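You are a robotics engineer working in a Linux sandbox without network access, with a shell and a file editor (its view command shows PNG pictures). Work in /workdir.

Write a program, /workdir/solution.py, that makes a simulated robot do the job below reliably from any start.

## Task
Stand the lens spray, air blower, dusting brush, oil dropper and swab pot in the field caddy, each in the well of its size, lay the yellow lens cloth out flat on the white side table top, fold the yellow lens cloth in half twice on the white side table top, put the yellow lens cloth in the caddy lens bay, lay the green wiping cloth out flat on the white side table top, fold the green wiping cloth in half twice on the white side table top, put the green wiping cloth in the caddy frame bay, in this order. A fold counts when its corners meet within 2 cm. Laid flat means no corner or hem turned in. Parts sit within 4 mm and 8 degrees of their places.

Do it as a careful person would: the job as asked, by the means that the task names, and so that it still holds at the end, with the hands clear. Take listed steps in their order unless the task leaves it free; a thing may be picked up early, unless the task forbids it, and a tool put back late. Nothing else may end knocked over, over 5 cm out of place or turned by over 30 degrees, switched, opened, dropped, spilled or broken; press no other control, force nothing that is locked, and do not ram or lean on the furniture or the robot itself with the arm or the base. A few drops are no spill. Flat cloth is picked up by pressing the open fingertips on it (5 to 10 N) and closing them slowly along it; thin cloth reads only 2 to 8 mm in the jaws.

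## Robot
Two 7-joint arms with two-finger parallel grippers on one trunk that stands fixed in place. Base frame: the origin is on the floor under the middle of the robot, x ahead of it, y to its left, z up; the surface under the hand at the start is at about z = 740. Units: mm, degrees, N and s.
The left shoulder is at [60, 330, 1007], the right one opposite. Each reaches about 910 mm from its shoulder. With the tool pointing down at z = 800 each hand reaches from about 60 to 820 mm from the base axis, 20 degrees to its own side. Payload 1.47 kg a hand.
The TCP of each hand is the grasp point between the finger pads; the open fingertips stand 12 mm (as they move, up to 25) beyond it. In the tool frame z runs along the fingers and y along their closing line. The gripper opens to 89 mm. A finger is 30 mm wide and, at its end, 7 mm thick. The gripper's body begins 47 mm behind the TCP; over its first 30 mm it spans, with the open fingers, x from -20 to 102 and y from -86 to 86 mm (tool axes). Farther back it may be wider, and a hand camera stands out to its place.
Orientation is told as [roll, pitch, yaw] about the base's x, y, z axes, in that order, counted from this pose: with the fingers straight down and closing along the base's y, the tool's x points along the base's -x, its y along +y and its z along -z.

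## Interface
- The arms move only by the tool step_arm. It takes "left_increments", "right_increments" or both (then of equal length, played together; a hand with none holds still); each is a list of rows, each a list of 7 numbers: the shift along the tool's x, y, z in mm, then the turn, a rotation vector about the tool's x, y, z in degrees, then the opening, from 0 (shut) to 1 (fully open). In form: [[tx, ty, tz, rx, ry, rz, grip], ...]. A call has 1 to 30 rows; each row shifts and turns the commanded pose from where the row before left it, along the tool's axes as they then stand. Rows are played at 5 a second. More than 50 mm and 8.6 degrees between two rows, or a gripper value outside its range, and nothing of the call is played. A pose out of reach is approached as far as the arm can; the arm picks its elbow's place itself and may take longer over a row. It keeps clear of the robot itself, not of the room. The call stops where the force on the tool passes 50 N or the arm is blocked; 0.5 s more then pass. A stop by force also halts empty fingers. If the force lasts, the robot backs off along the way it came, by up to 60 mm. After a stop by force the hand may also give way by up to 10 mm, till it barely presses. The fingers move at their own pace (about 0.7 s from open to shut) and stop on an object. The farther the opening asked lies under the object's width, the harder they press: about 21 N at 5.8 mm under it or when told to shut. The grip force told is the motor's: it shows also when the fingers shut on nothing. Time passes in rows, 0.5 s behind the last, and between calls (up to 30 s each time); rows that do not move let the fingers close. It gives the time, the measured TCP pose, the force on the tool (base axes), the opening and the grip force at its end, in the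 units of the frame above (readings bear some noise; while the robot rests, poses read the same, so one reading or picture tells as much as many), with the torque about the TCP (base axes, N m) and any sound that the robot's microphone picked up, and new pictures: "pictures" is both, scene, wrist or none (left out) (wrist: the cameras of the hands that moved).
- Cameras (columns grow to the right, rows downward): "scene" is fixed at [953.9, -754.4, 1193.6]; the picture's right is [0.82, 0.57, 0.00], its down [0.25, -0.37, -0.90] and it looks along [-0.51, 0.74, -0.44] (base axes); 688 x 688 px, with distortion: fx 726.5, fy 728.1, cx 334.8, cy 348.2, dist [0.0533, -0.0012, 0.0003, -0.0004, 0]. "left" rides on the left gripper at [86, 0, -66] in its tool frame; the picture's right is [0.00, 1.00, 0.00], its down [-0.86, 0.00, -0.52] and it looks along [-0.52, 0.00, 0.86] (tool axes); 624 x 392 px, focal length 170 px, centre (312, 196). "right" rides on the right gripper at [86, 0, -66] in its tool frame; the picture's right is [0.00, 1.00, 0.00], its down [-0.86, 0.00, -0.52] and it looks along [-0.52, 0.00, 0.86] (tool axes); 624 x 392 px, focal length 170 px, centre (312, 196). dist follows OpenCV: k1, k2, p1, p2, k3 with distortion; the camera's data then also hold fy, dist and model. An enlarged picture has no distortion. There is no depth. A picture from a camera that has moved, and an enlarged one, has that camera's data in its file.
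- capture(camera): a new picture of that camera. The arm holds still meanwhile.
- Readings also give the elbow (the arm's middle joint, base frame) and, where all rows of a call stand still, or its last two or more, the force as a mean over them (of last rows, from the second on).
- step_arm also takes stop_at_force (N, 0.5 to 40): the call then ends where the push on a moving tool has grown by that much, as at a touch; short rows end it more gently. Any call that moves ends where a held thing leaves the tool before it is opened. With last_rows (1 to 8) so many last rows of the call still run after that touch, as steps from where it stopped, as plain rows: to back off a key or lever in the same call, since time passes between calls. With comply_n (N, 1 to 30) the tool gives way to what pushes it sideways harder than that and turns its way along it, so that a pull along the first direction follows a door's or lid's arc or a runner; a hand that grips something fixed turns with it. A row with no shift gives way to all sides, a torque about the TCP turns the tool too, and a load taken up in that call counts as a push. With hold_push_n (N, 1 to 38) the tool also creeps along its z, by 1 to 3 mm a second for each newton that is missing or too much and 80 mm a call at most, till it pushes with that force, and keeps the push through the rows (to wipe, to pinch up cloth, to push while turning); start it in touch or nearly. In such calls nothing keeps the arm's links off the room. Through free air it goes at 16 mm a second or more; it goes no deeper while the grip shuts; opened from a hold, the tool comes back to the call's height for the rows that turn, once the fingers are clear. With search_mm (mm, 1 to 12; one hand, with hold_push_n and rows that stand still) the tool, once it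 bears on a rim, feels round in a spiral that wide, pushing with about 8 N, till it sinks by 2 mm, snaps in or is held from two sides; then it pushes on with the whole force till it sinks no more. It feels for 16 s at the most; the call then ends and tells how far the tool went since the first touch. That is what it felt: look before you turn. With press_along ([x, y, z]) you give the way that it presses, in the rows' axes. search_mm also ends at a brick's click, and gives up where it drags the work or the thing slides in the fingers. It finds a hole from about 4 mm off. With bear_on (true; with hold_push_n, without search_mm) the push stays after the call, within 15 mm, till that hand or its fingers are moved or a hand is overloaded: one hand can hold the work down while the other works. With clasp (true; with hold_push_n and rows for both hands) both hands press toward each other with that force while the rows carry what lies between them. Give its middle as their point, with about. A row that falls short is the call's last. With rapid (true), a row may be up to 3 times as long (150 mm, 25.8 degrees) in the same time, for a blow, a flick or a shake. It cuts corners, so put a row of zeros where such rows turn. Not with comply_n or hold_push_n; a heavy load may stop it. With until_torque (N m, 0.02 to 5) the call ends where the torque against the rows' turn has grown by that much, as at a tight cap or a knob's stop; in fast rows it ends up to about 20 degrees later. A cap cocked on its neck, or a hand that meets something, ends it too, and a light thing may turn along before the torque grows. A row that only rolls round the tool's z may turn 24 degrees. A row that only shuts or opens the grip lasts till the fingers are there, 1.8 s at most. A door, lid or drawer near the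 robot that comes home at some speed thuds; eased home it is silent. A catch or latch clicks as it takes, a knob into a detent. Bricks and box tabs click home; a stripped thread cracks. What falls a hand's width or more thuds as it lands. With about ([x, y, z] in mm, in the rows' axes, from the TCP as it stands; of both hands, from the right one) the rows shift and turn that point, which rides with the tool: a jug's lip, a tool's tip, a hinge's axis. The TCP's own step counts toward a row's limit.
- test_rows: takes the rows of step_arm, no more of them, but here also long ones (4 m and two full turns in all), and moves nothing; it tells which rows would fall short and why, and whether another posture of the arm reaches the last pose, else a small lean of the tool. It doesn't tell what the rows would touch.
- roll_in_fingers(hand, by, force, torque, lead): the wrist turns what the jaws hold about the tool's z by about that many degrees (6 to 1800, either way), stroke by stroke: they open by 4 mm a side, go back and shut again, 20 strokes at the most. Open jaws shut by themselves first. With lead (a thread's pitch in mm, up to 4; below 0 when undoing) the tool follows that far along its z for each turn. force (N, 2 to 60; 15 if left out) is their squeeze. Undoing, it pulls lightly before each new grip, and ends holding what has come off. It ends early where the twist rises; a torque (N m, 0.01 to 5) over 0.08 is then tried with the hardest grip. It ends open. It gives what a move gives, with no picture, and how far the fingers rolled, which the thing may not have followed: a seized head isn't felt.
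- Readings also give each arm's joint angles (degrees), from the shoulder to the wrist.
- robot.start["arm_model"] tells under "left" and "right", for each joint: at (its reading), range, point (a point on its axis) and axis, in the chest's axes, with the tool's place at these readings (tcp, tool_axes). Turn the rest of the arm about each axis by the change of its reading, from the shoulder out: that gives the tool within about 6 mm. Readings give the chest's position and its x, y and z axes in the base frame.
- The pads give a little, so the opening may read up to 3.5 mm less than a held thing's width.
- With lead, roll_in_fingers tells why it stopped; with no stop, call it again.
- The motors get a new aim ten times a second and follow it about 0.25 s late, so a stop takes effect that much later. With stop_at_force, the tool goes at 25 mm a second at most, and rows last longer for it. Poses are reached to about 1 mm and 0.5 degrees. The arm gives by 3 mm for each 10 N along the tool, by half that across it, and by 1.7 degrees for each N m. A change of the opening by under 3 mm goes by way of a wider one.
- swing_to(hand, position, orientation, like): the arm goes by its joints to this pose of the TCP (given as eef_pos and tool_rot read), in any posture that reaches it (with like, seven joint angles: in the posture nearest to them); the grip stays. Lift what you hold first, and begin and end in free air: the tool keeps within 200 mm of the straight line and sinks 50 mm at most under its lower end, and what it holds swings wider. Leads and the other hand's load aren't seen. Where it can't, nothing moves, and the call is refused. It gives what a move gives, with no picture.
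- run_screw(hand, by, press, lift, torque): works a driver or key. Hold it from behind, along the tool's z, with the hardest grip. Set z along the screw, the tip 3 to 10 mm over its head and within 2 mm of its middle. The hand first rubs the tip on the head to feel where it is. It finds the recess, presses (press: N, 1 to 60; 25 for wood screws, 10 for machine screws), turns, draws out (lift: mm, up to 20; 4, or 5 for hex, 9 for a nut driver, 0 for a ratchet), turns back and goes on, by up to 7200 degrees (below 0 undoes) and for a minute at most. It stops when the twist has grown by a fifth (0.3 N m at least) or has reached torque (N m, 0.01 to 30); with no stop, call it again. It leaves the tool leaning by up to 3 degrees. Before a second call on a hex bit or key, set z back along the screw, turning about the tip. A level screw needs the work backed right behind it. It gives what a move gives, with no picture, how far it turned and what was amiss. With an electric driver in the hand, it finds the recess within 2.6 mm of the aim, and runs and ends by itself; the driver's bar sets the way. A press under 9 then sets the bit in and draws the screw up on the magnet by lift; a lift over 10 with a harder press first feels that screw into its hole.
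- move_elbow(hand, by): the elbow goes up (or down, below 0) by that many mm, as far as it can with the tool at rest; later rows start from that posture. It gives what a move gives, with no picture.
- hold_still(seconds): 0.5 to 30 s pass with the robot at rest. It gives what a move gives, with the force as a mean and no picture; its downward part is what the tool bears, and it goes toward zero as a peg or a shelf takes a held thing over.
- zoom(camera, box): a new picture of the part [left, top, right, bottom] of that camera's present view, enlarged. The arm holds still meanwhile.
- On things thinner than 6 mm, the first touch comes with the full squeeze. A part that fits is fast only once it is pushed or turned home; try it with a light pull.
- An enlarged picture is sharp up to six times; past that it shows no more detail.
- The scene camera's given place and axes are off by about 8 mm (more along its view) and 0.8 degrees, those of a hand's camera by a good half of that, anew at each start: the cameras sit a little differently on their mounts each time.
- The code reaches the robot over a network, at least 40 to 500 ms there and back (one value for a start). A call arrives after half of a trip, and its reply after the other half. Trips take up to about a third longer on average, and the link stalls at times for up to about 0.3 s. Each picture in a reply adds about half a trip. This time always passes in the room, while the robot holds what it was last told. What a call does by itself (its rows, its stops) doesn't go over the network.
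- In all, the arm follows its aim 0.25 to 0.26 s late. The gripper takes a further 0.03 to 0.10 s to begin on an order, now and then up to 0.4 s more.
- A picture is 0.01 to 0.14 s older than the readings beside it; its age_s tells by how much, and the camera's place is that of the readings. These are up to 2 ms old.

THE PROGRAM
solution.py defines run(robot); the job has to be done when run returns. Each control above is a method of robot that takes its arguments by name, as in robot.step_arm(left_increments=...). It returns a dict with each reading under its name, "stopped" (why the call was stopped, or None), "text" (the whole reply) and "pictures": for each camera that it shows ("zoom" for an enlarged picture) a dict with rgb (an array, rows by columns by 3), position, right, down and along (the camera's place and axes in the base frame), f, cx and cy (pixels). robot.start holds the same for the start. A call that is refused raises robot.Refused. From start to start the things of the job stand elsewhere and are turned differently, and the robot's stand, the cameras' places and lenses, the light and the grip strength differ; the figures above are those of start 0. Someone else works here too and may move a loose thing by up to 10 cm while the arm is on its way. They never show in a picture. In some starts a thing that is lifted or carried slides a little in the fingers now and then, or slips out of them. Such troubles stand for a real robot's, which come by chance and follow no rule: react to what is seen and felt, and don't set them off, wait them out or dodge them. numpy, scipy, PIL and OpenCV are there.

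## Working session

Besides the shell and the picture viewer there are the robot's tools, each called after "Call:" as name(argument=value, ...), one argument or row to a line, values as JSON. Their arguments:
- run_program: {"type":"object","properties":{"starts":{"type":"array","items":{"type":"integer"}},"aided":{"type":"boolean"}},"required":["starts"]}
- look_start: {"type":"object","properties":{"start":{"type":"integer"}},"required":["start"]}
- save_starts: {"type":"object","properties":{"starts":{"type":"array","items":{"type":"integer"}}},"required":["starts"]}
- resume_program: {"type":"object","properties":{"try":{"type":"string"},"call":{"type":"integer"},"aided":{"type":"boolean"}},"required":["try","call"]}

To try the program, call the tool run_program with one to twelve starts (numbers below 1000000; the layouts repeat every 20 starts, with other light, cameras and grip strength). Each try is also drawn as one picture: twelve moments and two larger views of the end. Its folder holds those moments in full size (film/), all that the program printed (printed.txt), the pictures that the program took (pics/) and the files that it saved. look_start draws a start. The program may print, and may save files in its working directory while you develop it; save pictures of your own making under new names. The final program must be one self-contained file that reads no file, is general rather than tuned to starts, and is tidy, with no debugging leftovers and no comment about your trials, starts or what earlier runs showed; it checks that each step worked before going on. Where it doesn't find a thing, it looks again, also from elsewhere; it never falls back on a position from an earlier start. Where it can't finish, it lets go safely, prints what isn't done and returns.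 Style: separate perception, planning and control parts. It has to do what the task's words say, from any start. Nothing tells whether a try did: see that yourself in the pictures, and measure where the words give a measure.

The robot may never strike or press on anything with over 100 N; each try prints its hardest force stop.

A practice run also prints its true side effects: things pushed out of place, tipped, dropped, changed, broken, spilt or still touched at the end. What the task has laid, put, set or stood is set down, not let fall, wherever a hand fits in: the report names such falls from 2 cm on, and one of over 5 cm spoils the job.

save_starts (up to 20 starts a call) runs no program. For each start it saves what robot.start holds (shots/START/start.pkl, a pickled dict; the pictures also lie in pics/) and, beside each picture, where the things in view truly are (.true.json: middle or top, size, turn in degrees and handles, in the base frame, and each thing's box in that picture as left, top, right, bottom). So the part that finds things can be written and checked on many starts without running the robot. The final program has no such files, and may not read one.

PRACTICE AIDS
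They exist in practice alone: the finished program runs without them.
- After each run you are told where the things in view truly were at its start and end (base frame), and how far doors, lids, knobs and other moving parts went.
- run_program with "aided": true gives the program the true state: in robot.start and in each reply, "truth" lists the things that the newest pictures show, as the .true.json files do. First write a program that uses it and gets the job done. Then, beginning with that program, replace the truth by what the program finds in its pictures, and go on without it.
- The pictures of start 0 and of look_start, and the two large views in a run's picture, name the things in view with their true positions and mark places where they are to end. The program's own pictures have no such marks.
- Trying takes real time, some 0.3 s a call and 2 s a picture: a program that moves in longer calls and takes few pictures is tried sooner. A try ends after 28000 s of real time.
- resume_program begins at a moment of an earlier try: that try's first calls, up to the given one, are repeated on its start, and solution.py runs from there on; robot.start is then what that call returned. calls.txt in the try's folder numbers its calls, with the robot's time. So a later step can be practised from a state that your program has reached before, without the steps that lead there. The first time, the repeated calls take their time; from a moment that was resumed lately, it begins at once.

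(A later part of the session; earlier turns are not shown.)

```bash
cd /workdir; cat src/e_plan.py src/e_plan2.py
```

```text
# ======================================================================================
# Planning: reach, clearance and the tools' ways
# ======================================================================================

HOLD_TILTS, HOVER_Z = (30.0, 20.0), 935.0

# An obstacle that stands on the table: a rectangle, grown by a radius, up to a height.
Block = namedtuple("Block", "frame half radius top")

# How a hand holds a tool: its pose, the width between the jaws, and their gap when they are open.
Hold = namedtuple("Hold", "hand pose width gap")


class Scene:
    """What is believed of the table, the caddy, the tools and the cloths that lie about."""

    def __init__(self):
        self.table = self.caddy = None
        self.loose, self.seated, self.heaps = {}, set(), {}

    def seat(self, tool):
        """The tool's stance in its well."""
        return standing(self.caddy.to_base(tool.well), TABLE_Z + CADDY_FLOOR)

    def stance(self, tool):
        return self.seat(tool) if tool in self.seated else self.loose.get(tool)

    def blocks(self, *without):
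        """All that a hand has to keep clear of. Beyond the table's sides are a bench and a wall."""
        def block(frame, middle, half, radius, top):
            return Block(Frame(frame.to_base(middle), frame.angle), np.array(half), radius, top)

        beside = TABLE_SIZE[1] / 2 + 500
        blocks = [block(self.table, (0, -beside), (900, 500), 0, TABLE_Z + 50),
                  block(self.table, (0, -beside - 50), (900, 500), 0, TABLE_Z + 90),
                  block(self.table, (0, beside - 12), (900, 500), 0, TABLE_Z + 2000)]
        half, top = CADDY_SIZE / 2 - 1.5, TABLE_Z + CADDY_WALL
        blocks += [block(self.caddy, (0, y), (half[0], 0), 1.5, top) for y in (-half[1], half[1])]
        blocks += [block(self.caddy, (x, 0), (0, half[1]), 1.5, top)
                   for x in (half[0], -half[0], *(c.bay[0] + BAY_SIZE[0] / 2 + 1.5 for c in CLOTHS))]
        for tool in TOOLS:
            blocks.append(block(self.caddy, tool.well, (0, 0), tool.well_radius + 3,
                                TABLE_Z + CADDY_RIM))
            stance = self.stance(tool)
            if tool not in without and stance is not None:
                for height in np.linspace(tool_height(tool), 5, 10):
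                    middle, radius = stance.foot + height * stance.axis, tool_radius(tool, height)
                    blocks.append(Block(Frame(middle[:2], 0), np.zeros(2), radius,
                                        middle[2] + radius * length(stance.axis[:2])))
        return blocks


def reach_margin(hand, pose):
    """How much farther (mm) the arm could stretch in this pose; below 0 it falls short."""
    fingers = tool_axes(pose.heading, pose.tilt)[:, 2]
    wrist = pose.pos - 247.0 * fingers - SHOULDER[hand]
    along = wrist @ fingers
    stretch = np.hypot(along, length(wrist - along * fingers) - 76.0)
    twist = 155.0 - abs(pose.heading - bearing(wrist))
    return float(min(640.0 - stretch, stretch - 160.0, 4 * twist, length(wrist[:2]) - 170.0))


def easy_heading(hand, xy, heading, period=360.0):
    """The lap of this heading that twists the wrist least."""
    ahead = bearing(np.asarray(xy)[:2] - SHOULDER[hand][:2])
    return ahead + (heading - ahead + period / 2) % period - period / 2


class ArmModel:
    """An arm's joints. Its lean is the angle by which the elbow is swung from straight up to the right."""

    def __init__(self, start, hand):
        self.joints, self.chest = start["arm_model"][hand], np.array(start["chest position"], float)

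    def links(self, angles):
        """A point on each joint's axis, the axes, the TCP and the tool's axes."""
        joints, points, axes = self.joints, np.zeros((7, 3)), np.zeros((7, 3))
        turn, shift = np.eye(3), self.chest
        for i, change in enumerate(np.radians(np.subtract(angles, joints["at"]))):
            points[i], axes[i] = turn @ joints["point"][i] + shift, turn @ joints["axis"][i]
            step = cv2.Rodrigues(change * axes[i])[0]
            turn, shift = step @ turn, step @ (shift - points[i]) + points[i]
        return points, axes, turn @ joints["tcp"] + shift, turn @ np.transpose(joints["tool_axes"])

    def lean(self, angles):
        points = self.links(angles)[0]
        right, elbow = unit(np.cross(points[4] - points[0], UP)), points[3] - points[0]
        return bearing([elbow @ np.cross(right, unit(points[4] - points[0])), elbow @ right])

    def step_to(self, angles, pos, axes):
        """The least change of the joints toward a pose, and the change that leaves the hand at rest."""
        points, spins, tcp, tool = self.links(angles)
        slopes = np.hstack([np.cross(spins, tcp - points) / 1000, spins]).T
        miss = np.r_[(pos - tcp) / 1000, Rotation.from_matrix(axes @ tool.T).as_rotvec()]
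        step = slopes.T @ np.linalg.solve(slopes @ slopes.T + 1e-5 * np.eye(6), miss)
        return np.degrees(step), np.linalg.svd(slopes)[2][-1]

    def leans_along(self, angles, poses):
        """The lean now and at each pose, for an arm that moves its joints as little as it can."""
        leans = [self.lean(angles)]
        for pose in poses:
            for share in (0.5, 1.0):
                angles = angles + share * self.step_to(angles, pose.pos, tool_axes(*pose[1:]))[0]
            leans.append(self.lean(angles))
        return np.array(leans)

    def with_lean(self, angles, goal):
        """The joint angles that leave the hand where it is and bring the lean nearest to the goal."""
        low, high = np.transpose(self.joints["range"])
        hand = self.links(angles)[2:]
        for _ in range(200):
            step, idle = self.step_to(angles, *hand)
            moved = min((angles + step + way * idle for way in (-2, 2)),
                        key=lambda trial: abs(self.lean(trial) - goal))
            if abs(self.lean(angles) - goal) < 1.5 or ((moved < low + 2) | (moved > high - 2)).any():
                break
            angles = moved
        return angles


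@functools.lru_cache(maxsize=None)
def gripper_skin(gap):
    """Points on the gripper's surface, in tool axes."""
    points = []
    for low, high in gripper_boxes(gap):
        steps = [np.linspace(a, b, int((b - a) / 10) + 2) for a, b in zip(low, high)]
        grid = np.stack(np.meshgrid(*steps), axis=-1).reshape(-1, 3)
        points.append(grid[((grid == low) | (grid == high)).any(axis=1)])
    return np.vstack(points)


def tool_skin(tool, stance):
    """Points on a tool's surface."""
    across = np.linalg.svd(stance.axis[None])[2][1:]
    return np.vstack([stance.foot + height * stance.axis
                      + circle(tool_radius(tool, height), 8.0)[0] @ across
                      for height in np.linspace(0, tool_height(tool), 8)])


def placed(points, pose):
    """Points that ride with a hand, in the base frame."""
    return points @ tool_axes(pose.heading, pose.tilt).T + pose.pos


def in_hand(points, pose):
    return (points - pose.pos) @ tool_axes(pose.heading, pose.tilt)


def level_gap(block, points):
    return length(np.maximum(abs(block.frame.to_local(points)) - block.half, 0)) - block.radius


def clearance(pose, gap, blocks, least=0.0):
    """How far the gripper stays from the blocks when it comes down to this pose, if over the least."""
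    points = placed(gripper_skin(round(gap)), pose)
    nearest = 40.0
    for block in blocks:
        low = points[points[:, 2] < block.top + nearest]
        if len(low) and level_gap(block, pose.pos) < 330:
            nearest = min(nearest, np.hypot(np.maximum(level_gap(block, low), 0),
                                            np.maximum(low[:, 2] - block.top, 0)).min())
            if nearest <= least:
                break
    return float(nearest)


def low_route(start, end, load, blocks):
    """Poses from above start to above end, as low as keeps the hand and its load (in tool axes) clear."""
    skin = np.vstack([load, gripper_skin(round(np.ptp(load[:, 1])))[::2]])
    count = int(max(length((end.pos - start.pos)[:2]) / 20, abs(end.heading - start.heading) / 6,
                    abs(end.tilt - start.tilt) / 6)) + 2
    route = [Pose(*(a + share * (b - a) for a, b in zip(start, end)))
             for share in np.linspace(0, 1, count)]
    heights = []
    for pose in route:
        points = placed(skin, pose)
        lift = max(TABLE_Z + 8 - points[:, 2].min(), 8.0)
        for block in blocks:
            if block.top < TABLE_Z + 200 and level_gap(block, pose.pos) < 330:
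                lift = max(lift, (block.top - points[level_gap(block, points) < 16, 2]).max(initial=0))
        heights.append(pose.pos[2] + lift + 14)
    heights = ndimage.maximum_filter1d(heights, 3, mode="nearest")
    heights = np.minimum(np.maximum.accumulate(heights), np.maximum.accumulate(heights[::-1])[::-1])
    return [raised(pose, z) for pose, z in zip(route, heights)]


def holding_pose(tool, foot, heading, tilt):
    """The pose in which a hand holds an upright tool with its foot there."""
    height, behind = tool.hold
    return pose_at(foot[:2] - behind * toward(heading), foot[2] + height, heading, tilt)


def roomiest(hand, choices, blocks, least=1.0):
    """Of pairs (Hold, bonus), the Hold within reach that is best for room and bonus, or None."""
    best = (-np.inf, None)
    for hold, bonus in sorted(choices, key=lambda choice: -choice[1]):
        reach = min(reach_margin(hand, hold.pose), reach_margin(hand, raised(hold.pose, HOVER_Z)))
        bonus += min(reach, 40.0) / 10
        if reach > 5 and bonus + 14.0 > best[0]:
            room = clearance(hold.pose, hold.gap, blocks, least)
            if room > least and bonus + min(room, 14.0) > best[0]:
                best = bonus + min(room, 14.0), hold
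    return best[1]


def plan_hold(hand, tool, foot, spare, blocks, tilts=HOLD_TILTS):
    """How to take or leave an upright tool there, with the jaws open by so much more, or None."""
    ahead = bearing(foot - SHOULDER[hand])
    return roomiest(hand, [(Hold(hand, holding_pose(tool, foot, ahead + turn, tilt), tool.width,
                                 tool.width + spare), tilt / 2 - abs(turn) / 30)
                           for tilt in tilts for turn in np.arange(-130.0, 131.0, 5.0)], blocks)


def tilt_that_turns(pose, axis, rise):
    """The tilt at which an axis that rides with the hand rises by this angle on its camera side."""
    return pose.tilt + wrap(rise - bearing([axis[:2] @ toward(pose.heading), axis[2]]))


def holding_places(tool):
    """The heights along a tool at which the pads find an even stretch, and its width there."""
    for height in tool.balance + np.array([0, 8, -8, 16, -16, -28, 30, 47]):
        radii = tool_radius(tool, height + np.arange(-15, 16))
        if (radii > max(0.8 * radii.max(), 4.0)).sum() >= 8:
            yield height, 2 * radii.max()


def plan_fallen_hold(hand, tool, stance, blocks):
    """How to take a tool across its axis, if possible so that it can be stood up, or None."""
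    steep = abs(stance.axis[2]) > 0.9
    turns = np.arange(0, 360, 20.0) if steep else np.add.outer([0, 180], [0, -10, 10]).ravel()
    choices = []
    for (height, width), turn, tilt in itertools.product(holding_places(tool), turns,
                                                         (-20, 0, 20, 40, 58)):
        middle = stance.foot + height * stance.axis
        heading = easy_heading(hand, middle, bearing(stance.axis) + turn)
        for depth, spare in itertools.product((8, 15, 20, 23.7), (18, 7)):
            pose = Pose(middle - depth * tool_axes(heading, tilt)[:, 2], heading, tilt)
            lowest = placed(gripper_skin(round(width)), pose)[:, 2].min()
            if TABLE_Z + 1.5 < lowest < middle[2] - 4 and depth < fingertip(width) - 0.5:
                rights = height >= tool.balance and stands_up(tilt_that_turns(pose, stance.axis, 90))
                choices.append((Hold(hand, pose, width, width + spare),
                                14.0 * rights + spare / 2 - abs(height - tool.balance) / 6 - depth / 4
                                - abs(tilt) / 15 - abs(wrap(2 * turn)) * length(stance.axis[:2]) / 4))
    return roomiest(hand, choices, blocks, 0.5)


def stands_up(tilt):
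    return -36 <= tilt <= 72


def plan_setting_down(hold, tool, stance, scene):
    """How to leave a tool held like this on the free table, handy for the right arm: upright if it
    can be, else lying so that it can be stood up next. None if there is no place."""
    skin = in_hand(tool_skin(tool, stance), hold.pose)
    blocks = scene.blocks(tool) + list(scene.heaps.values())
    spots = table_grid(scene.table, TABLE_Z)[12:-12:6, 12:-12:6].reshape(-1, 3)
    free = np.min([level_gap(block, spots) for block in blocks], axis=0)
    for rise in (90, 0, 180):
        tilt = tilt_that_turns(hold.pose, stance.axis, rise)
        hanging = placed(skin, pose_at((0, 0), 0, 0, tilt))
        z = TABLE_Z - hanging[:, 2].min()
        lowest = placed(gripper_skin(round(hold.width)), pose_at((0, 0), z, 0, tilt))[:, 2].min()
        if not stands_up(tilt) or lowest < TABLE_Z - 4 * (rise != 90):
            continue
        choices = []
        for (spot, room), turn in itertools.product(zip(spots, free), (45, 0, 90, -45, -90)):
            ahead, away = bearing(spot - SHOULDER["right"]), length((spot - SHOULDER["right"])[:2])
            heading = easy_heading(hold.hand, spot, ahead + turn + 180 * (rise == 180))
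            pose = pose_at(spot[:2] - turned(heading) @ hanging.mean(axis=0)[:2], z, heading, tilt)
            next_pose = pose_at(spot, HOVER_Z, *((ahead, 15) if rise == 90 else (ahead + turn, -20)))
            if (room > (50 if rise == 90 else 65) and away > 380 + 2 * max(tilt, 0)
                    and reach_margin("right", next_pose) > 25):
                choices.append((hold._replace(pose=pose, gap=hold.width + 16), min(room, 110) / 5
                                - length(spot - hold.pose.pos) / 40 - abs(turn - 45) / 10))
        end = roomiest(hold.hand, choices, blocks, 8.0)
        if end is not None:
            return end
    return None


def plan_shifting(tool, scene, without=()):
    """How either hand can take a tool and where it leaves it, as two Holds, or None."""
    stance, blocks = scene.stance(tool), scene.blocks(tool, *without)
    for hand in reversed(HANDS):
        hold = (stance.axis[2] > 0.99 and plan_hold(hand, tool, stance.foot, 10, blocks, (30, 15, 0))
                or plan_fallen_hold(hand, tool, stance, blocks))
        end = hold and plan_setting_down(hold, tool, stance, scene)
        if end:
            return hold, end
    return None


def plan_rolling(tool, scene):
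    """The hand and pose that set shut fingers on a fallen tool, and the way to roll it, or None."""
    stance, blocks = scene.stance(tool), scene.blocks(tool)
    skin = tool_skin(tool, stance)
    top = stance.foot + tool.balance * stance.axis + tool.width / 2 * UP
    for way in sorted((bearing(stance.axis) + 90, bearing(stance.axis) - 90), key=lambda way: -min(
            level_gap(block, skin + at_height(15 * toward(way), 0)).clip(max=15).mean()
            for block in blocks)):
        for hand in reversed(HANDS):
            pose = pose_at(top[:2] - 10 * toward(way), top[2] + fingertip(0),
                           easy_heading(hand, top, way, 180))
            if roomiest(hand, [(Hold(hand, pose, 0, 0), 0)], blocks):
                return hand, pose, toward(way)
    return None


def box_round(stance, tool, margin):
    """Points that frame a tool with a margin."""
    ends = [stance.foot, stance.foot + tool_height(tool) * stance.axis]
    reach = tool.width / 2 + margin
    return [end + (dx, dy, 0) for end in ends for dx in (-reach, reach) for dy in (-reach, reach)]


def viewing_pose(point, height, heading, tilt=30.0):
    """The pose that puts a hand's camera this high, straight over a point."""
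    return Pose(at_height(point, TABLE_Z + height) - tool_axes(heading, tilt) @ CAMERA_PLACE,
                heading, tilt)


# ======================================================================================
# Planning: the cloths' ways
# ======================================================================================

PINCH_Z = 772.0   # the TCP's height with nearly shut fingertips just over the table
CORNER_GAP = 26.0

# Where a hand pinches: its pose, the jaws' gap, and the way toward the finger that stays in place.
Pinch = namedtuple("Pinch", "pose gap anchor")


def lane(scene):
    """The near end of the free strip beside the caddy, along which the cloths are laid."""
    near_edge = scene.table.origin[0] - TABLE_SIZE[0] / 2
    caddy_side = scene.caddy.to_base(box_corners(CADDY_SIZE))[:, 1].max()
    return np.array([max(near_edge + 30, 310), caddy_side + 162])


def within_reach(hand, pose, tilts=(0, 10, 20, 30, 40)):
    """The pose, tilted by as little more as brings it within reach, or else nearest to that."""
    return max((pose._replace(tilt=pose.tilt + tilt) for tilt in tilts),
               key=lambda trial: min(reach_margin(hand, trial), 8))


def pinch_near(hand, outline, tip, line, heading, margin, scene):
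    """The pinch nearest to a tip that has both fingertips on the cloth, the inner one along `line`
    from the outer one. None if the hand can't get there."""
    finger = (CORNER_GAP / 2 + 3.5) * toward(line)
    spots = outline.points[length(outline.points - tip) < 70]
    spots = spots[(np.minimum(outline.depth(spots + finger), outline.depth(spots - finger)) >= margin)
                  & over_table(scene.table, spots, 25)]
    if not len(spots):
        return None
    spot = spots[length(spots - tip).argmin()]
    if spot[1] > scene.table.origin[1] + TABLE_SIZE[1] / 2 - 95:
        return None
    in_caddy = (abs(scene.caddy.to_local(spot)) < CADDY_SIZE / 2).all()
    pose = pose_at(spot, PINCH_Z + CADDY_FLOOR * in_caddy, heading)
    pose = within_reach(hand, pose, (0, 10, 20))
    if reach_margin(hand, pose) < 8 or clearance(pose, CORNER_GAP, scene.blocks()) < 6:
        return None
    return Pinch(pose, CORNER_GAP, toward(line))


def pair_worth(outline, a, b, trailing):
    """How likely two tips are neighbouring corners, or will at least lay some bare."""
    span = length(a.place - b.place)
    across = (outline.points[::7] - a.place) @ turned(90) @ unit(b.place - a.place)
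    beyond = min((across > 8).mean(), (across < -8).mean())
    side_long = np.exp(-((span - CLOTH_SIDE + 5) / 22) ** 2)
    behind = unit((a.place + b.place) / 2 - outline.middle) @ trailing
    return (a.sharpness + b.sharpness + 2 * a.sharpness * b.sharpness * side_long
            + min(span, CLOTH_SIDE) / 100 - 1.5 * (span > CLOTH_SIDE + 22) - 2 * beyond + 0.6 * behind)


def plan_pair(outline, scene, trailing, luck):
    """A Pinch for each hand, at the two tips by which the cloth is best hung out, or None."""
    choices = []
    for left, right in itertools.permutations(outline.tips(), 2):
        turn = abs(wrap(bearing(left.place - right.place) - 90))
        if turn < 95 and length(left.place - right.place) > 170:
            choices.append((pair_worth(outline, left, right, trailing) - turn / 120 + luck(),
                            left.place, right.place))
    margin = 9 if outline.area > 0.45 * CLOTH_SIDE ** 2 else 13
    for worth, left, right in sorted(choices, key=lambda choice: -choice[0]):
        heading = wrap(bearing(left - right) - 90)
        pinches = {"left": pinch_near("left", outline, left, heading - 90, heading, margin, scene),
                   "right": pinch_near("right", outline, right, heading + 90, heading, margin, scene)}
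        if all(pinches.values()) and length(pinches["left"].pose.pos - pinches["right"].pose.pos) > 130:
            note('  pair', left, right, worth)
            return pinches
    return None


def plan_single(outline, scene, luck):
    """A Pinch for one hand, at a tip of the cloth if one can be got at, else farther in, or None."""
    tips = sorted(outline.tips(), key=lambda tip: -tip.sharpness - luck())
    inner = outline.points[::max(outline.area // 12, 1)]
    for place in [tip.place for tip in tips] + sorted(inner, key=lambda _: luck()):
        for hand, turn in itertools.product(HANDS, (0, 45, -45, 90)):
            line = bearing(outline.middle - place) + turn
            pinch = pinch_near(hand, outline, place, line, easy_heading(hand, place, line + 90, 180),
                               13, scene)
            if pinch is not None:
                note('  single', hand, place)
                return {hand: pinch}
    return None


def carried(poses, middle, z, turn=0.0, span=None):
    """The poses of hands that hold a cloth, moved together to have their middle there, turned, and
    set this far apart."""
    centre = np.mean([pose.pos[:2] for pose in poses.values()], axis=0)
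    moved = {}
    for hand, pose in poses.items():
        arm = turned(turn) @ (pose.pos[:2] - centre)
        goal = pose_at(middle + (arm if span is None else unit(arm) * span / 2), z, pose.heading + turn)
        moved[hand] = within_reach(hand, goal)
    return moved


def plan_halving(outline):
    """Pinches at the middles of a flat cloth's left and right edges."""
    middles = outline.edge_middles()
    left, right = middles[middles[:, 1].argmax()], middles[middles[:, 1].argmin()]
    inward, heading = 14.0 * unit(right - left), bearing(left - right)
    return {"left": Pinch(pose_at(left + inward, PINCH_Z, heading), 34.0, np.zeros(2)),
            "right": Pinch(pose_at(right - inward, PINCH_Z, heading), 34.0, np.zeros(2))}


def plan_quartering(outline):
    """The pinch at the middle of a halved cloth's fold, which lies on its far side."""
    middles = outline.edge_middles()
    fold, inward = middles[middles[:, 0].argmax()], unit(outline.box.mean(axis=0) - middles[middles[:, 0].argmax()])
    return {"right": Pinch(pose_at(fold + 16 * inward, PINCH_Z, bearing(-inward)), 40.0, np.zeros(2))}


def plan_lifting(outline, skew=37.0):
    """The grasp round a quartered cloth's far corner, where its two folds meet, and the way from there
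    to its loose corners. Jaws set askew like this keep the layers from shifting."""
    index = outline.box[:, 0].argmax()
    apex = outline.rim[length(outline.rim - outline.box[index]).argmin()]
    diagonal = unit(outline.box[index - 2] - outline.box[index])
    inward = turned(-skew) @ diagonal
    pose = pose_at(apex + 16 * turned(90) @ inward, PINCH_Z - 3, bearing(inward) - 90)
    pose = pose._replace(heading=easy_heading("right", apex, pose.heading))
    return {"right": Pinch(pose, 40.0, inward)}, diagonal


def sloping_run(end, way, tilt, stations):
    """The poses of a hand that lays what hangs from it, at (distance before the end, height)."""
    return [pose_at(end - before * toward(way), z, way + 90, tilt) for before, z in stations]


def plan_quarter_run(scene):
    """The run that lays the quartered cloth in the lane, where the right hand can take it up again."""
    end = lane(scene) + (235, 0)
    while reach_margin("right", pose_at(end + (25, 15), 850, 50)) < 15:
        end -= (5, 0)
    return sloping_run(end, 0, 45, ((225, 935), (200, 918), (150, 897), (30, 785), (0, 774)))


def plan_bay_run(scene, cloth):
    """The run that lays the quartered cloth along the diagonal of its bay."""
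    way = scene.caddy.angle + cloth.way
    return sloping_run(scene.caddy.to_base(cloth.bay) + 62 * toward(way), way, BAY_TILT,
                       ((225, 960), (200, 925), (150, 903), (20, 790), (0, 778)))
```

```bash
cd /workdir; cat src/f_arms.py src/h_cloths.py
```

```text
# ======================================================================================
# Control: the arms
# ======================================================================================

ROW_SHIFT, ROW_TURN, ROWS_A_CALL = 48.0, 8.3, 30
LEFT_LEAN = (22.0, 62.0)  # keeps the left elbow away from the wall beside the table


class Arms:
    """Moves the hands from Pose to Pose and takes their cameras' pictures."""

    def __init__(self, robot):
        self.robot, self.reply = robot, robot.start
        self.models = {hand: ArmModel(robot.start, hand) for hand in HANDS}
        self.mounts = {hand: np.zeros(6) for hand in HANDS}
        self.gap = {hand: FULL_GAP for hand in HANDS}
        self.aim, self.pose = {}, {}
        for hand in HANDS:
            self._take_reading(hand)

    def _take_reading(self, hand):
        """Goes on from where the hand is measured to be. The wrist joint tells the heading's lap."""
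        pos, axes = self.aim[hand] = read_pose(self.reply, hand)
        wrist = self.joints(hand)[6] * (1 if hand == "left" else -1)
        about = bearing(pos - SHOULDER[hand]) + wrist
        heading = about + wrap(bearing(axes[:, 1]) + 90.0 - about)
        self.pose[hand] = Pose(pos, heading, float(np.degrees(np.arctan2(axes[2, 0], -axes[2, 2]))))

    def _follow_reading(self, hand):
        """Keeps the believed command near the readings, so that small misses don't add up."""
        (pos, axes), (read_pos, read_axes) = self.aim[hand], read_pose(self.reply, hand)
        turn = Rotation.from_matrix(axes.T @ read_axes).as_rotvec()
        if length(read_pos - pos) > 8.0 or length(turn) > np.radians(3.0):
            self._take_reading(hand)
        else:
            self.aim[hand] = (pos + 0.25 * (read_pos - pos),
                              axes @ Rotation.from_rotvec(0.25 * turn).as_matrix())

    def position(self, hand):
        return np.array(self.reply[hand + "_eef_pos"], float)

    def lifted(self, hand, z):
        """The hand's present pose, raised to this height if it is lower."""
        return raised(self.pose[hand], max(self.pose[hand].pos[2], z))

    def force(self, hand):
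        return np.array(self.reply[hand + "_force"], float)

    def joints(self, hand):
        return np.array(self.reply[hand + "_joint angles"], float)

    def opening(self, hand):
        return float(self.reply[hand + "_finger_gap"])

    def play(self, tracks, **options):
        """Plays equally long lists of (Pose, gap), one for each hand. Gives the reason of a stop, if any."""
        while any(tracks.values()):
            count, rows = ROWS_A_CALL, {}
            if "left" in tracks:
                count = self._mind_left_elbow([pose for pose, _ in tracks["left"][:count]])
            for hand, track in tracks.items():
                pos, axes = self.aim[hand]
                rows[hand + "_increments"] = []
                for pose, gap in track[:count]:
                    shift = axes.T @ (pose.pos - pos)
                    turn = Rotation.from_matrix(axes.T @ tool_axes(pose.heading, pose.tilt))
                    turn = turn.as_rotvec(degrees=True)
                    shift *= min(1.0, ROW_SHIFT / max(length(shift), 1e-9))
                    turn *= min(1.0, ROW_TURN / max(length(turn), 1e-9))
                    rows[hand + "_increments"].append(np.r_[shift, turn, gap / FULL_GAP].tolist())
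                    pos = pos + axes @ shift
                    axes = axes @ Rotation.from_rotvec(turn, degrees=True).as_matrix()
                self.aim[hand], self.pose[hand], self.gap[hand] = (pos, axes), pose, gap
            self.reply = self.robot.step_arm(**rows, **options)
            for hand in tracks:
                if self.reply["stopped"] or "hold_push_n" in options:
                    self._take_reading(hand)
                else:
                    self._follow_reading(hand)
            if self.reply["stopped"]:
                return self.reply["stopped"]
            tracks = {hand: track[count:] for hand, track in tracks.items()}
        return None

    def follow(self, routes, gap=None, step=44.0, eased=False, rest=0, **options):
        """Takes each hand through its list of poses, in step with the other one."""
        keys = np.array([[np.r_[pose.pos, pose.heading, pose.tilt] for pose in (self.pose[hand], *route)]
                         for hand, route in routes.items()])
        legs = np.diff(keys, axis=1)
        effort = np.maximum(length(legs[..., :3]) / step, length(legs[..., 3:]) / 7.8).max(axis=0)
        if eased:
            marks = np.r_[0.0, np.cumsum(effort + 1e-6)]
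            count = int(np.ceil(marks[-1] * np.pi / 2))
            times = marks[-1] * (1 - np.cos(np.pi * np.arange(1, count + 1) / count)) / 2
        else:
            marks = np.r_[0.0, np.cumsum(np.maximum(np.ceil(effort), 1))]
            times = np.arange(1, marks[-1] + 1)
        times = np.r_[times, [marks[-1]] * rest]
        tracks = {}
        for hand, key in zip(routes, keys):
            states = np.array([np.interp(times, marks, column) for column in key.T]).T
            opening = self.gap[hand] if gap is None else gap
            tracks[hand] = [(Pose(state[:3], state[3], state[4]), opening) for state in states]
        return self.play(tracks, **options)

    def go(self, hand, *poses, **options):
        return self.follow({hand: poses}, **options)

    def set_gaps(self, hands, gap, rows=1, **options):
        """Opens or shuts the fingers evenly over so many rows."""
        return self.play({hand: [(self.pose[hand], float(value))
                                 for value in np.linspace(self.gap[hand], gap, rows + 1)[1:]]
                          for hand in hands}, **options)

    def reached(self, hand, pose, within=6.0):
        return length(self.position(hand) - pose.pos) < within

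    def _mind_left_elbow(self, poses):
        """Sets the left elbow so that it keeps its lean; gives for how many of these poses it will."""
        low, high = LEFT_LEAN
        for may_set in (True, False):
            leans = self.models["left"].leans_along(self.joints("left"), poses)
            strays = (leans < min(low, leans[0] - 3)) | (leans > max(high, leans[0] + 3))
            if not strays.any():
                return len(poses)
            if may_set:
                self.lean_elbow("left", np.clip(leans[0] + (low + high - leans.min() - leans.max()) / 2,
                                                low + 3, high - 3))
        return max(int(strays.argmax()) - 1, 2)

    def lean_elbow(self, hand, goal):
        model, angles = self.models[hand], self.joints(hand)
        lean, wanted = model.lean(angles), model.with_lean(angles, goal)
        note('  lean', hand, lean, goal, model.lean(wanted))
        if lean < 10:
            self._swing(hand, wanted)
        elif abs(lean - model.lean(wanted)) > 4:
            elbows = [model.links(each)[0][3] for each in (angles, wanted)]
            self.reply = self.robot.move_elbow(hand=hand, by=float(elbows[1][2] - elbows[0][2]))

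    def untwist_right_arm(self):
        """Brings the right arm back to its plain posture if it has begun to wind up. Needs free air."""
        angles, pose = self.joints("right"), self.pose["right"]
        ahead = bearing(pose.pos - SHOULDER["right"])
        if abs(self.models["right"].lean(angles)) > 12 or max(abs(angles[2]), abs(angles[4])) > 70:
            note('  untwist', angles)
            self._swing("right", np.array([ahead, 0, 0, 120, 0, 70, ahead - pose.heading]))

    def _swing(self, hand, like):
        try:
            self.reply = self.robot.swing_to(hand=hand, position=self.reply[hand + "_eef_pos"],
                                             orientation=self.reply[hand + "_tool_rot"],
                                             like=like.tolist())
        except self.robot.Refused:
            return
        self._take_reading(hand)

    def views(self):
        """The hand pictures that came with the last reply."""
        return [View(picture, hand, self.reply, self.mounts)
                for hand, picture in self.reply["pictures"].items() if hand in HANDS]

    def look(self, hand, points=None):
        """A new picture of a hand's camera, enlarged to frame the points if any are given."""
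        if points is None:
            picture = self.robot.capture(camera=hand)["pictures"][hand]
        else:
            box = framing_box(*read_pose(self.reply, hand), points)
            picture = self.robot.zoom(camera=hand, box=box)["pictures"]["zoom"]
        return View(picture, hand, self.reply, self.mounts)




# ======================================================================================
# Control: laying out, folding and stowing the cloths
# ======================================================================================

class ClothWork:
    """Every move hangs a cloth from the fingers and lays it down along a slope, so that it trails flat."""

    def __init__(self, arms, lookout):
        self.arms, self.lookout, self.scene = arms, lookout, lookout.scene
        self.random = np.random.default_rng(0)
        self.place = self.trailing = None

    def stow(self, cloth):
        """Lays a cloth flat, folds it twice and puts it in its bay; begins anew where a step miscarries."""
        self.place, self.trailing = self.scene.heaps.pop(cloth).frame.origin, np.zeros(2)
        outline = self.look(cloth)
        for _ in range(ROUNDS):
            outline = self.lay_flat(cloth, outline)
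            for step, worked in ((self.halve, Outline.is_halved), (self.quarter, Outline.is_quartered),
                                 (self.put_in_bay, lambda seen: self.in_bay(cloth, seen))):
                outline, done = self.attempt(cloth, step, outline)
                note('STEP', step.__name__, done, worked(outline))
                if not (done and worked(outline)):
                    break
            else:
                return
        raise Trouble(f"the {cloth.name} did not keep its folds")

    def look(self, cloth):
        outline = self.lookout.cloth_outline(cloth, self.place)
        self.place = outline.middle
        note('SEEN', cloth.colour, outline.area, outline.size, outline.corner_gaps(), true_state(cloth))
        return outline

    def attempt(self, cloth, step, outline):
        """Does a step, again if its pinch came up empty. Gives the new outline and whether it was done."""
        for _ in range(3):
            done = step(cloth, outline)
            outline = self.look(cloth)
            if done:
                break
        return outline, done

    def lay_flat(self, cloth, outline):
        for count in range(LAYS):
            if count and outline.is_flat():
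                return outline

            def luck():
                return self.random.uniform(0.0, 0.01 + 0.4 * max(count - 3, 0))

            pair = plan_pair(outline, self.scene, self.trailing, luck)
            pinches = pair or plan_single(outline, self.scene, luck)
            if pinches is None:
                raise Trouble(f"the {cloth.name} lies out of reach")
            if self.pinch(pinches):
                (self.hang_out if pair else self.draw_out)(outline, list(pinches))
            outline = self.look(cloth)
        raise Trouble(f"the {cloth.name} could not be laid flat")

    def held(self, hands):
        return {hand: self.arms.pose[hand] for hand in hands}

    def move(self, *keys, **options):
        """Takes the hands through these sets of poses, and on to the last if the cloth slips on the way."""
        routes = {hand: [key[hand] for key in keys] for hand in keys[0]}
        for _ in range(3):
            stopped = self.arms.follow(routes, eased=True, **options)
            if not stopped or "left the tool" not in stopped:
                return
            routes = {hand: route[-1:] for hand, route in routes.items()}

    def pinch(self, pinches, push=7.0, lean=0.0):
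        """Gathers cloth between the fingers. False, and up again, unless each hand has got some."""
        arms, gap = self.arms, next(iter(pinches.values())).gap
        if len(pinches) == 1:
            self.lookout.free_hand(*pinches)
        arms.follow({hand: [arms.lifted(hand, 900), within_reach(hand, raised(pinch.pose, 900))]
                     for hand, pinch in pinches.items()}, gap=gap)
        if lean:
            arms.lean_elbow("right", lean)
        arms.follow({hand: [raised(pinch.pose, 810), raised(pinch.pose, 790), pinch.pose]
                     for hand, pinch in pinches.items()}, rest=1)
        if all(arms.reached(hand, pinch.pose) for hand, pinch in pinches.items()):
            pressing = {"hold_push_n": push} if push else {}
            if push:
                arms.set_gaps(pinches, gap, 3, **pressing)
            gaps = [*np.linspace(gap, 8, int(gap / 5) + 1)[1:], 0.0, 0.0, 0.0, 0.0]
            arms.play({hand: [(shifted_by(arms.pose[hand], pinch.anchor * (gap - max(each, 2)) / 2), each)
                              for each in gaps] for hand, pinch in pinches.items()}, **pressing)
            note('  pinched', [(arms.opening(hand), arms.position(hand)) for hand in pinches])
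            if all(arms.opening(hand) > 0.5 for hand in pinches):
                return True
            self.release(pinches, gap)
        note('  not pinched', [arms.position(hand) - pinch.pose.pos for hand, pinch in pinches.items()])
        return False

    def release(self, hands, gap, spread=0.0):
        """Opens the fingers and lifts them. With spread 1, only the outer fingers of two hands move."""
        arms, poses = self.arms, self.held(hands)
        middle = np.mean([pose.pos[:2] for pose in poses.values()], axis=0)
        note('  release', [(arms.opening(hand), arms.position(hand)) for hand in hands])
        arms.play({hand: [(shifted_by(pose, spread * unit(pose.pos[:2] - middle) * each / 2), each)
                          for each in (gap / 3, gap * 2 / 3, gap, gap)] for hand, pose in poses.items()})
        arms.follow({hand: [raised(arms.pose[hand], arms.pose[hand].pos[2] + 50)] for hand in hands}, step=25)

    def draw_out(self, outline, hands):
        """Lifts a heap by one point and lays it at a slant across the lane."""
        hand, near = hands[0], lane(self.scene)
        start, end = near + (((20, 190), (270, -100)) if hand == "left" else ((20, -100), (270, 60)))
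        poses = self.held(hands)
        here = poses[hand].pos[:2]
        while reach_margin(hand, pose_at(end, PINCH_Z, bearing(end - SHOULDER[hand][:2]))) < 10:
            end = end + 10 * unit(start - end)
        turn = easy_heading(hand, end, bearing(end - start) + 90, 180) - poses[hand].heading
        self.move(carried(poses, (here + outline.middle) / 2, 900),
                  carried(poses, (outline.middle + start) / 2, 1060, turn / 2),
                  carried(poses, start, 1130, turn), rest=1)
        self.move(carried(poses, start + 0.1 * (end - start), 1090, turn),
                  carried(poses, end + 0.1 * (start - end), 790, turn), carried(poses, end, PINCH_Z, turn))
        self.release(hands, CORNER_GAP)
        self.place, self.trailing = (start + end) / 2, unit(start - end)

    def hang_out(self, outline, hands):
        """Lifts a cloth by two points, draws the edge between them taut and lays it along the lane."""
        arms, poses = self.arms, self.held(hands)
        left, right = (poses[hand].pos[:2] for hand in HANDS)
        middle, turn = (left + right) / 2, wrap(90 - bearing(left - right))
        way = np.array([-np.sign((turned(turn) @ (outline.middle - middle))[0]), 0.0])
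        start, end = (lane(self.scene) + (147.5, 0) + 147.5 * side * way for side in (-1, 1))
        self.move(carried(poses, (middle + outline.middle) / 2, 880, 0.2 * turn),
                  carried(poses, middle + 0.7 * (start - middle), 1020, 0.7 * turn),
                  carried(poses, start, 1040, turn), rest=2)
        taut = carried(poses, start, 1040, turn, max(270, length(left - right)))
        arms.follow({hand: [pose] for hand, pose in taut.items()}, step=3, stop_at_force=2.0)
        span = length((arms.position("left") - arms.position("right"))[:2]) - 6
        note('  span', length(left - right), span, turn, way)
        end += (0, max(span / 2 - 120, 0))
        self.move(*(carried(poses, place, z, turn, span) for place, z in
                    ((start + 10 * way, 995), (end - 50 * way, 785), (end, PINCH_Z - 2))))
        self.release(hands, CORNER_GAP, spread=1.0)
        self.place, self.trailing = end - 115 * way, -way

    def halve(self, cloth, outline):
        """Lifts the cloth by its middle line, so that its halves hang together, and lays it down."""
        if not self.pinch(plan_halving(outline)):
            return False
        poses, end = self.held(HANDS), lane(self.scene) + (200, 0)
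        left, right = (poses[hand].pos[:2] for hand in HANDS)
        middle, turn = (left + right) / 2, wrap(90 - bearing(left - right))
        self.move(carried(poses, middle, 850), carried(poses, (middle + end - (160, 0)) / 2, 900, turn / 2),
                  carried(poses, end - (160, 0), 900, turn), step=30, rest=2)
        self.move(*(carried(poses, end - (before, 0), z, turn) for before, z in
                    ((140, 868), (40, 785), (0, PINCH_Z - 2))), step=30)
        self.release(HANDS, 20.0)
        self.place, self.trailing = end - (60, 0), np.array([-1.0, 0.0])
        return True

    def quarter(self, cloth, outline):
        """Lifts the halved cloth by the middle of its fold and lays it down with its corners trailing."""
        if not self.pinch(plan_quartering(outline), push=8.0):
            return False
        pose, run = self.arms.pose["right"], plan_quarter_run(self.scene)
        inward = -toward(pose.heading)
        self.glide(pose_at(pose.pos[:2] + 10 * inward, 850, pose.heading, 13),
                   pose_at(pose.pos[:2] + 40 * inward, 940, 0.7 * pose.heading + 27, 36), run[0], rest=1)
        self.glide(*run[1:], step=35)
        self.release(["right"], 20.0)
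        self.place = run[-1].pos[:2] - (64, 0)
        return True

    def put_in_bay(self, cloth, outline):
        """Lifts the quartered cloth by its folded corner and lays it along the diagonal of its bay."""
        pinches, diagonal = plan_lifting(outline, SKEW)
        if not self.pinch(pinches, push=0.0, lean=BAY_LEAN):
            return False
        pose, run = self.arms.pose["right"], plan_bay_run(self.scene, cloth)
        note('  bay room', clearance(run[-1], 16, self.scene.blocks()))
        self.glide(pose_at(pose.pos[:2] + 40 * diagonal, 850, pose.heading, 0.6 * BAY_TILT),
                   pose_at(pose.pos[:2] + 100 * diagonal, 960, (pose.heading + run[0].heading) / 2, BAY_TILT), run[0], rest=1)
        self.glide(*run[1:], step=30)
        self.release(["right"], 16.0)
        self.place = self.scene.caddy.to_base(cloth.bay)
        return True

    def glide(self, *poses, **options):
        self.move(*({"right": pose} for pose in poses), **options)

    def in_bay(self, cloth, outline):
        inside = abs(self.scene.caddy.to_local(outline.rim) - cloth.bay) < BAY_SIZE / 2 + 6
        return bool(inside.all()) and outline.is_quartered()


ROUNDS, LAYS, SKEW, BAY_TILT, BAY_LEAN = 4, 12, 37.0, 35.0, 30.0
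```

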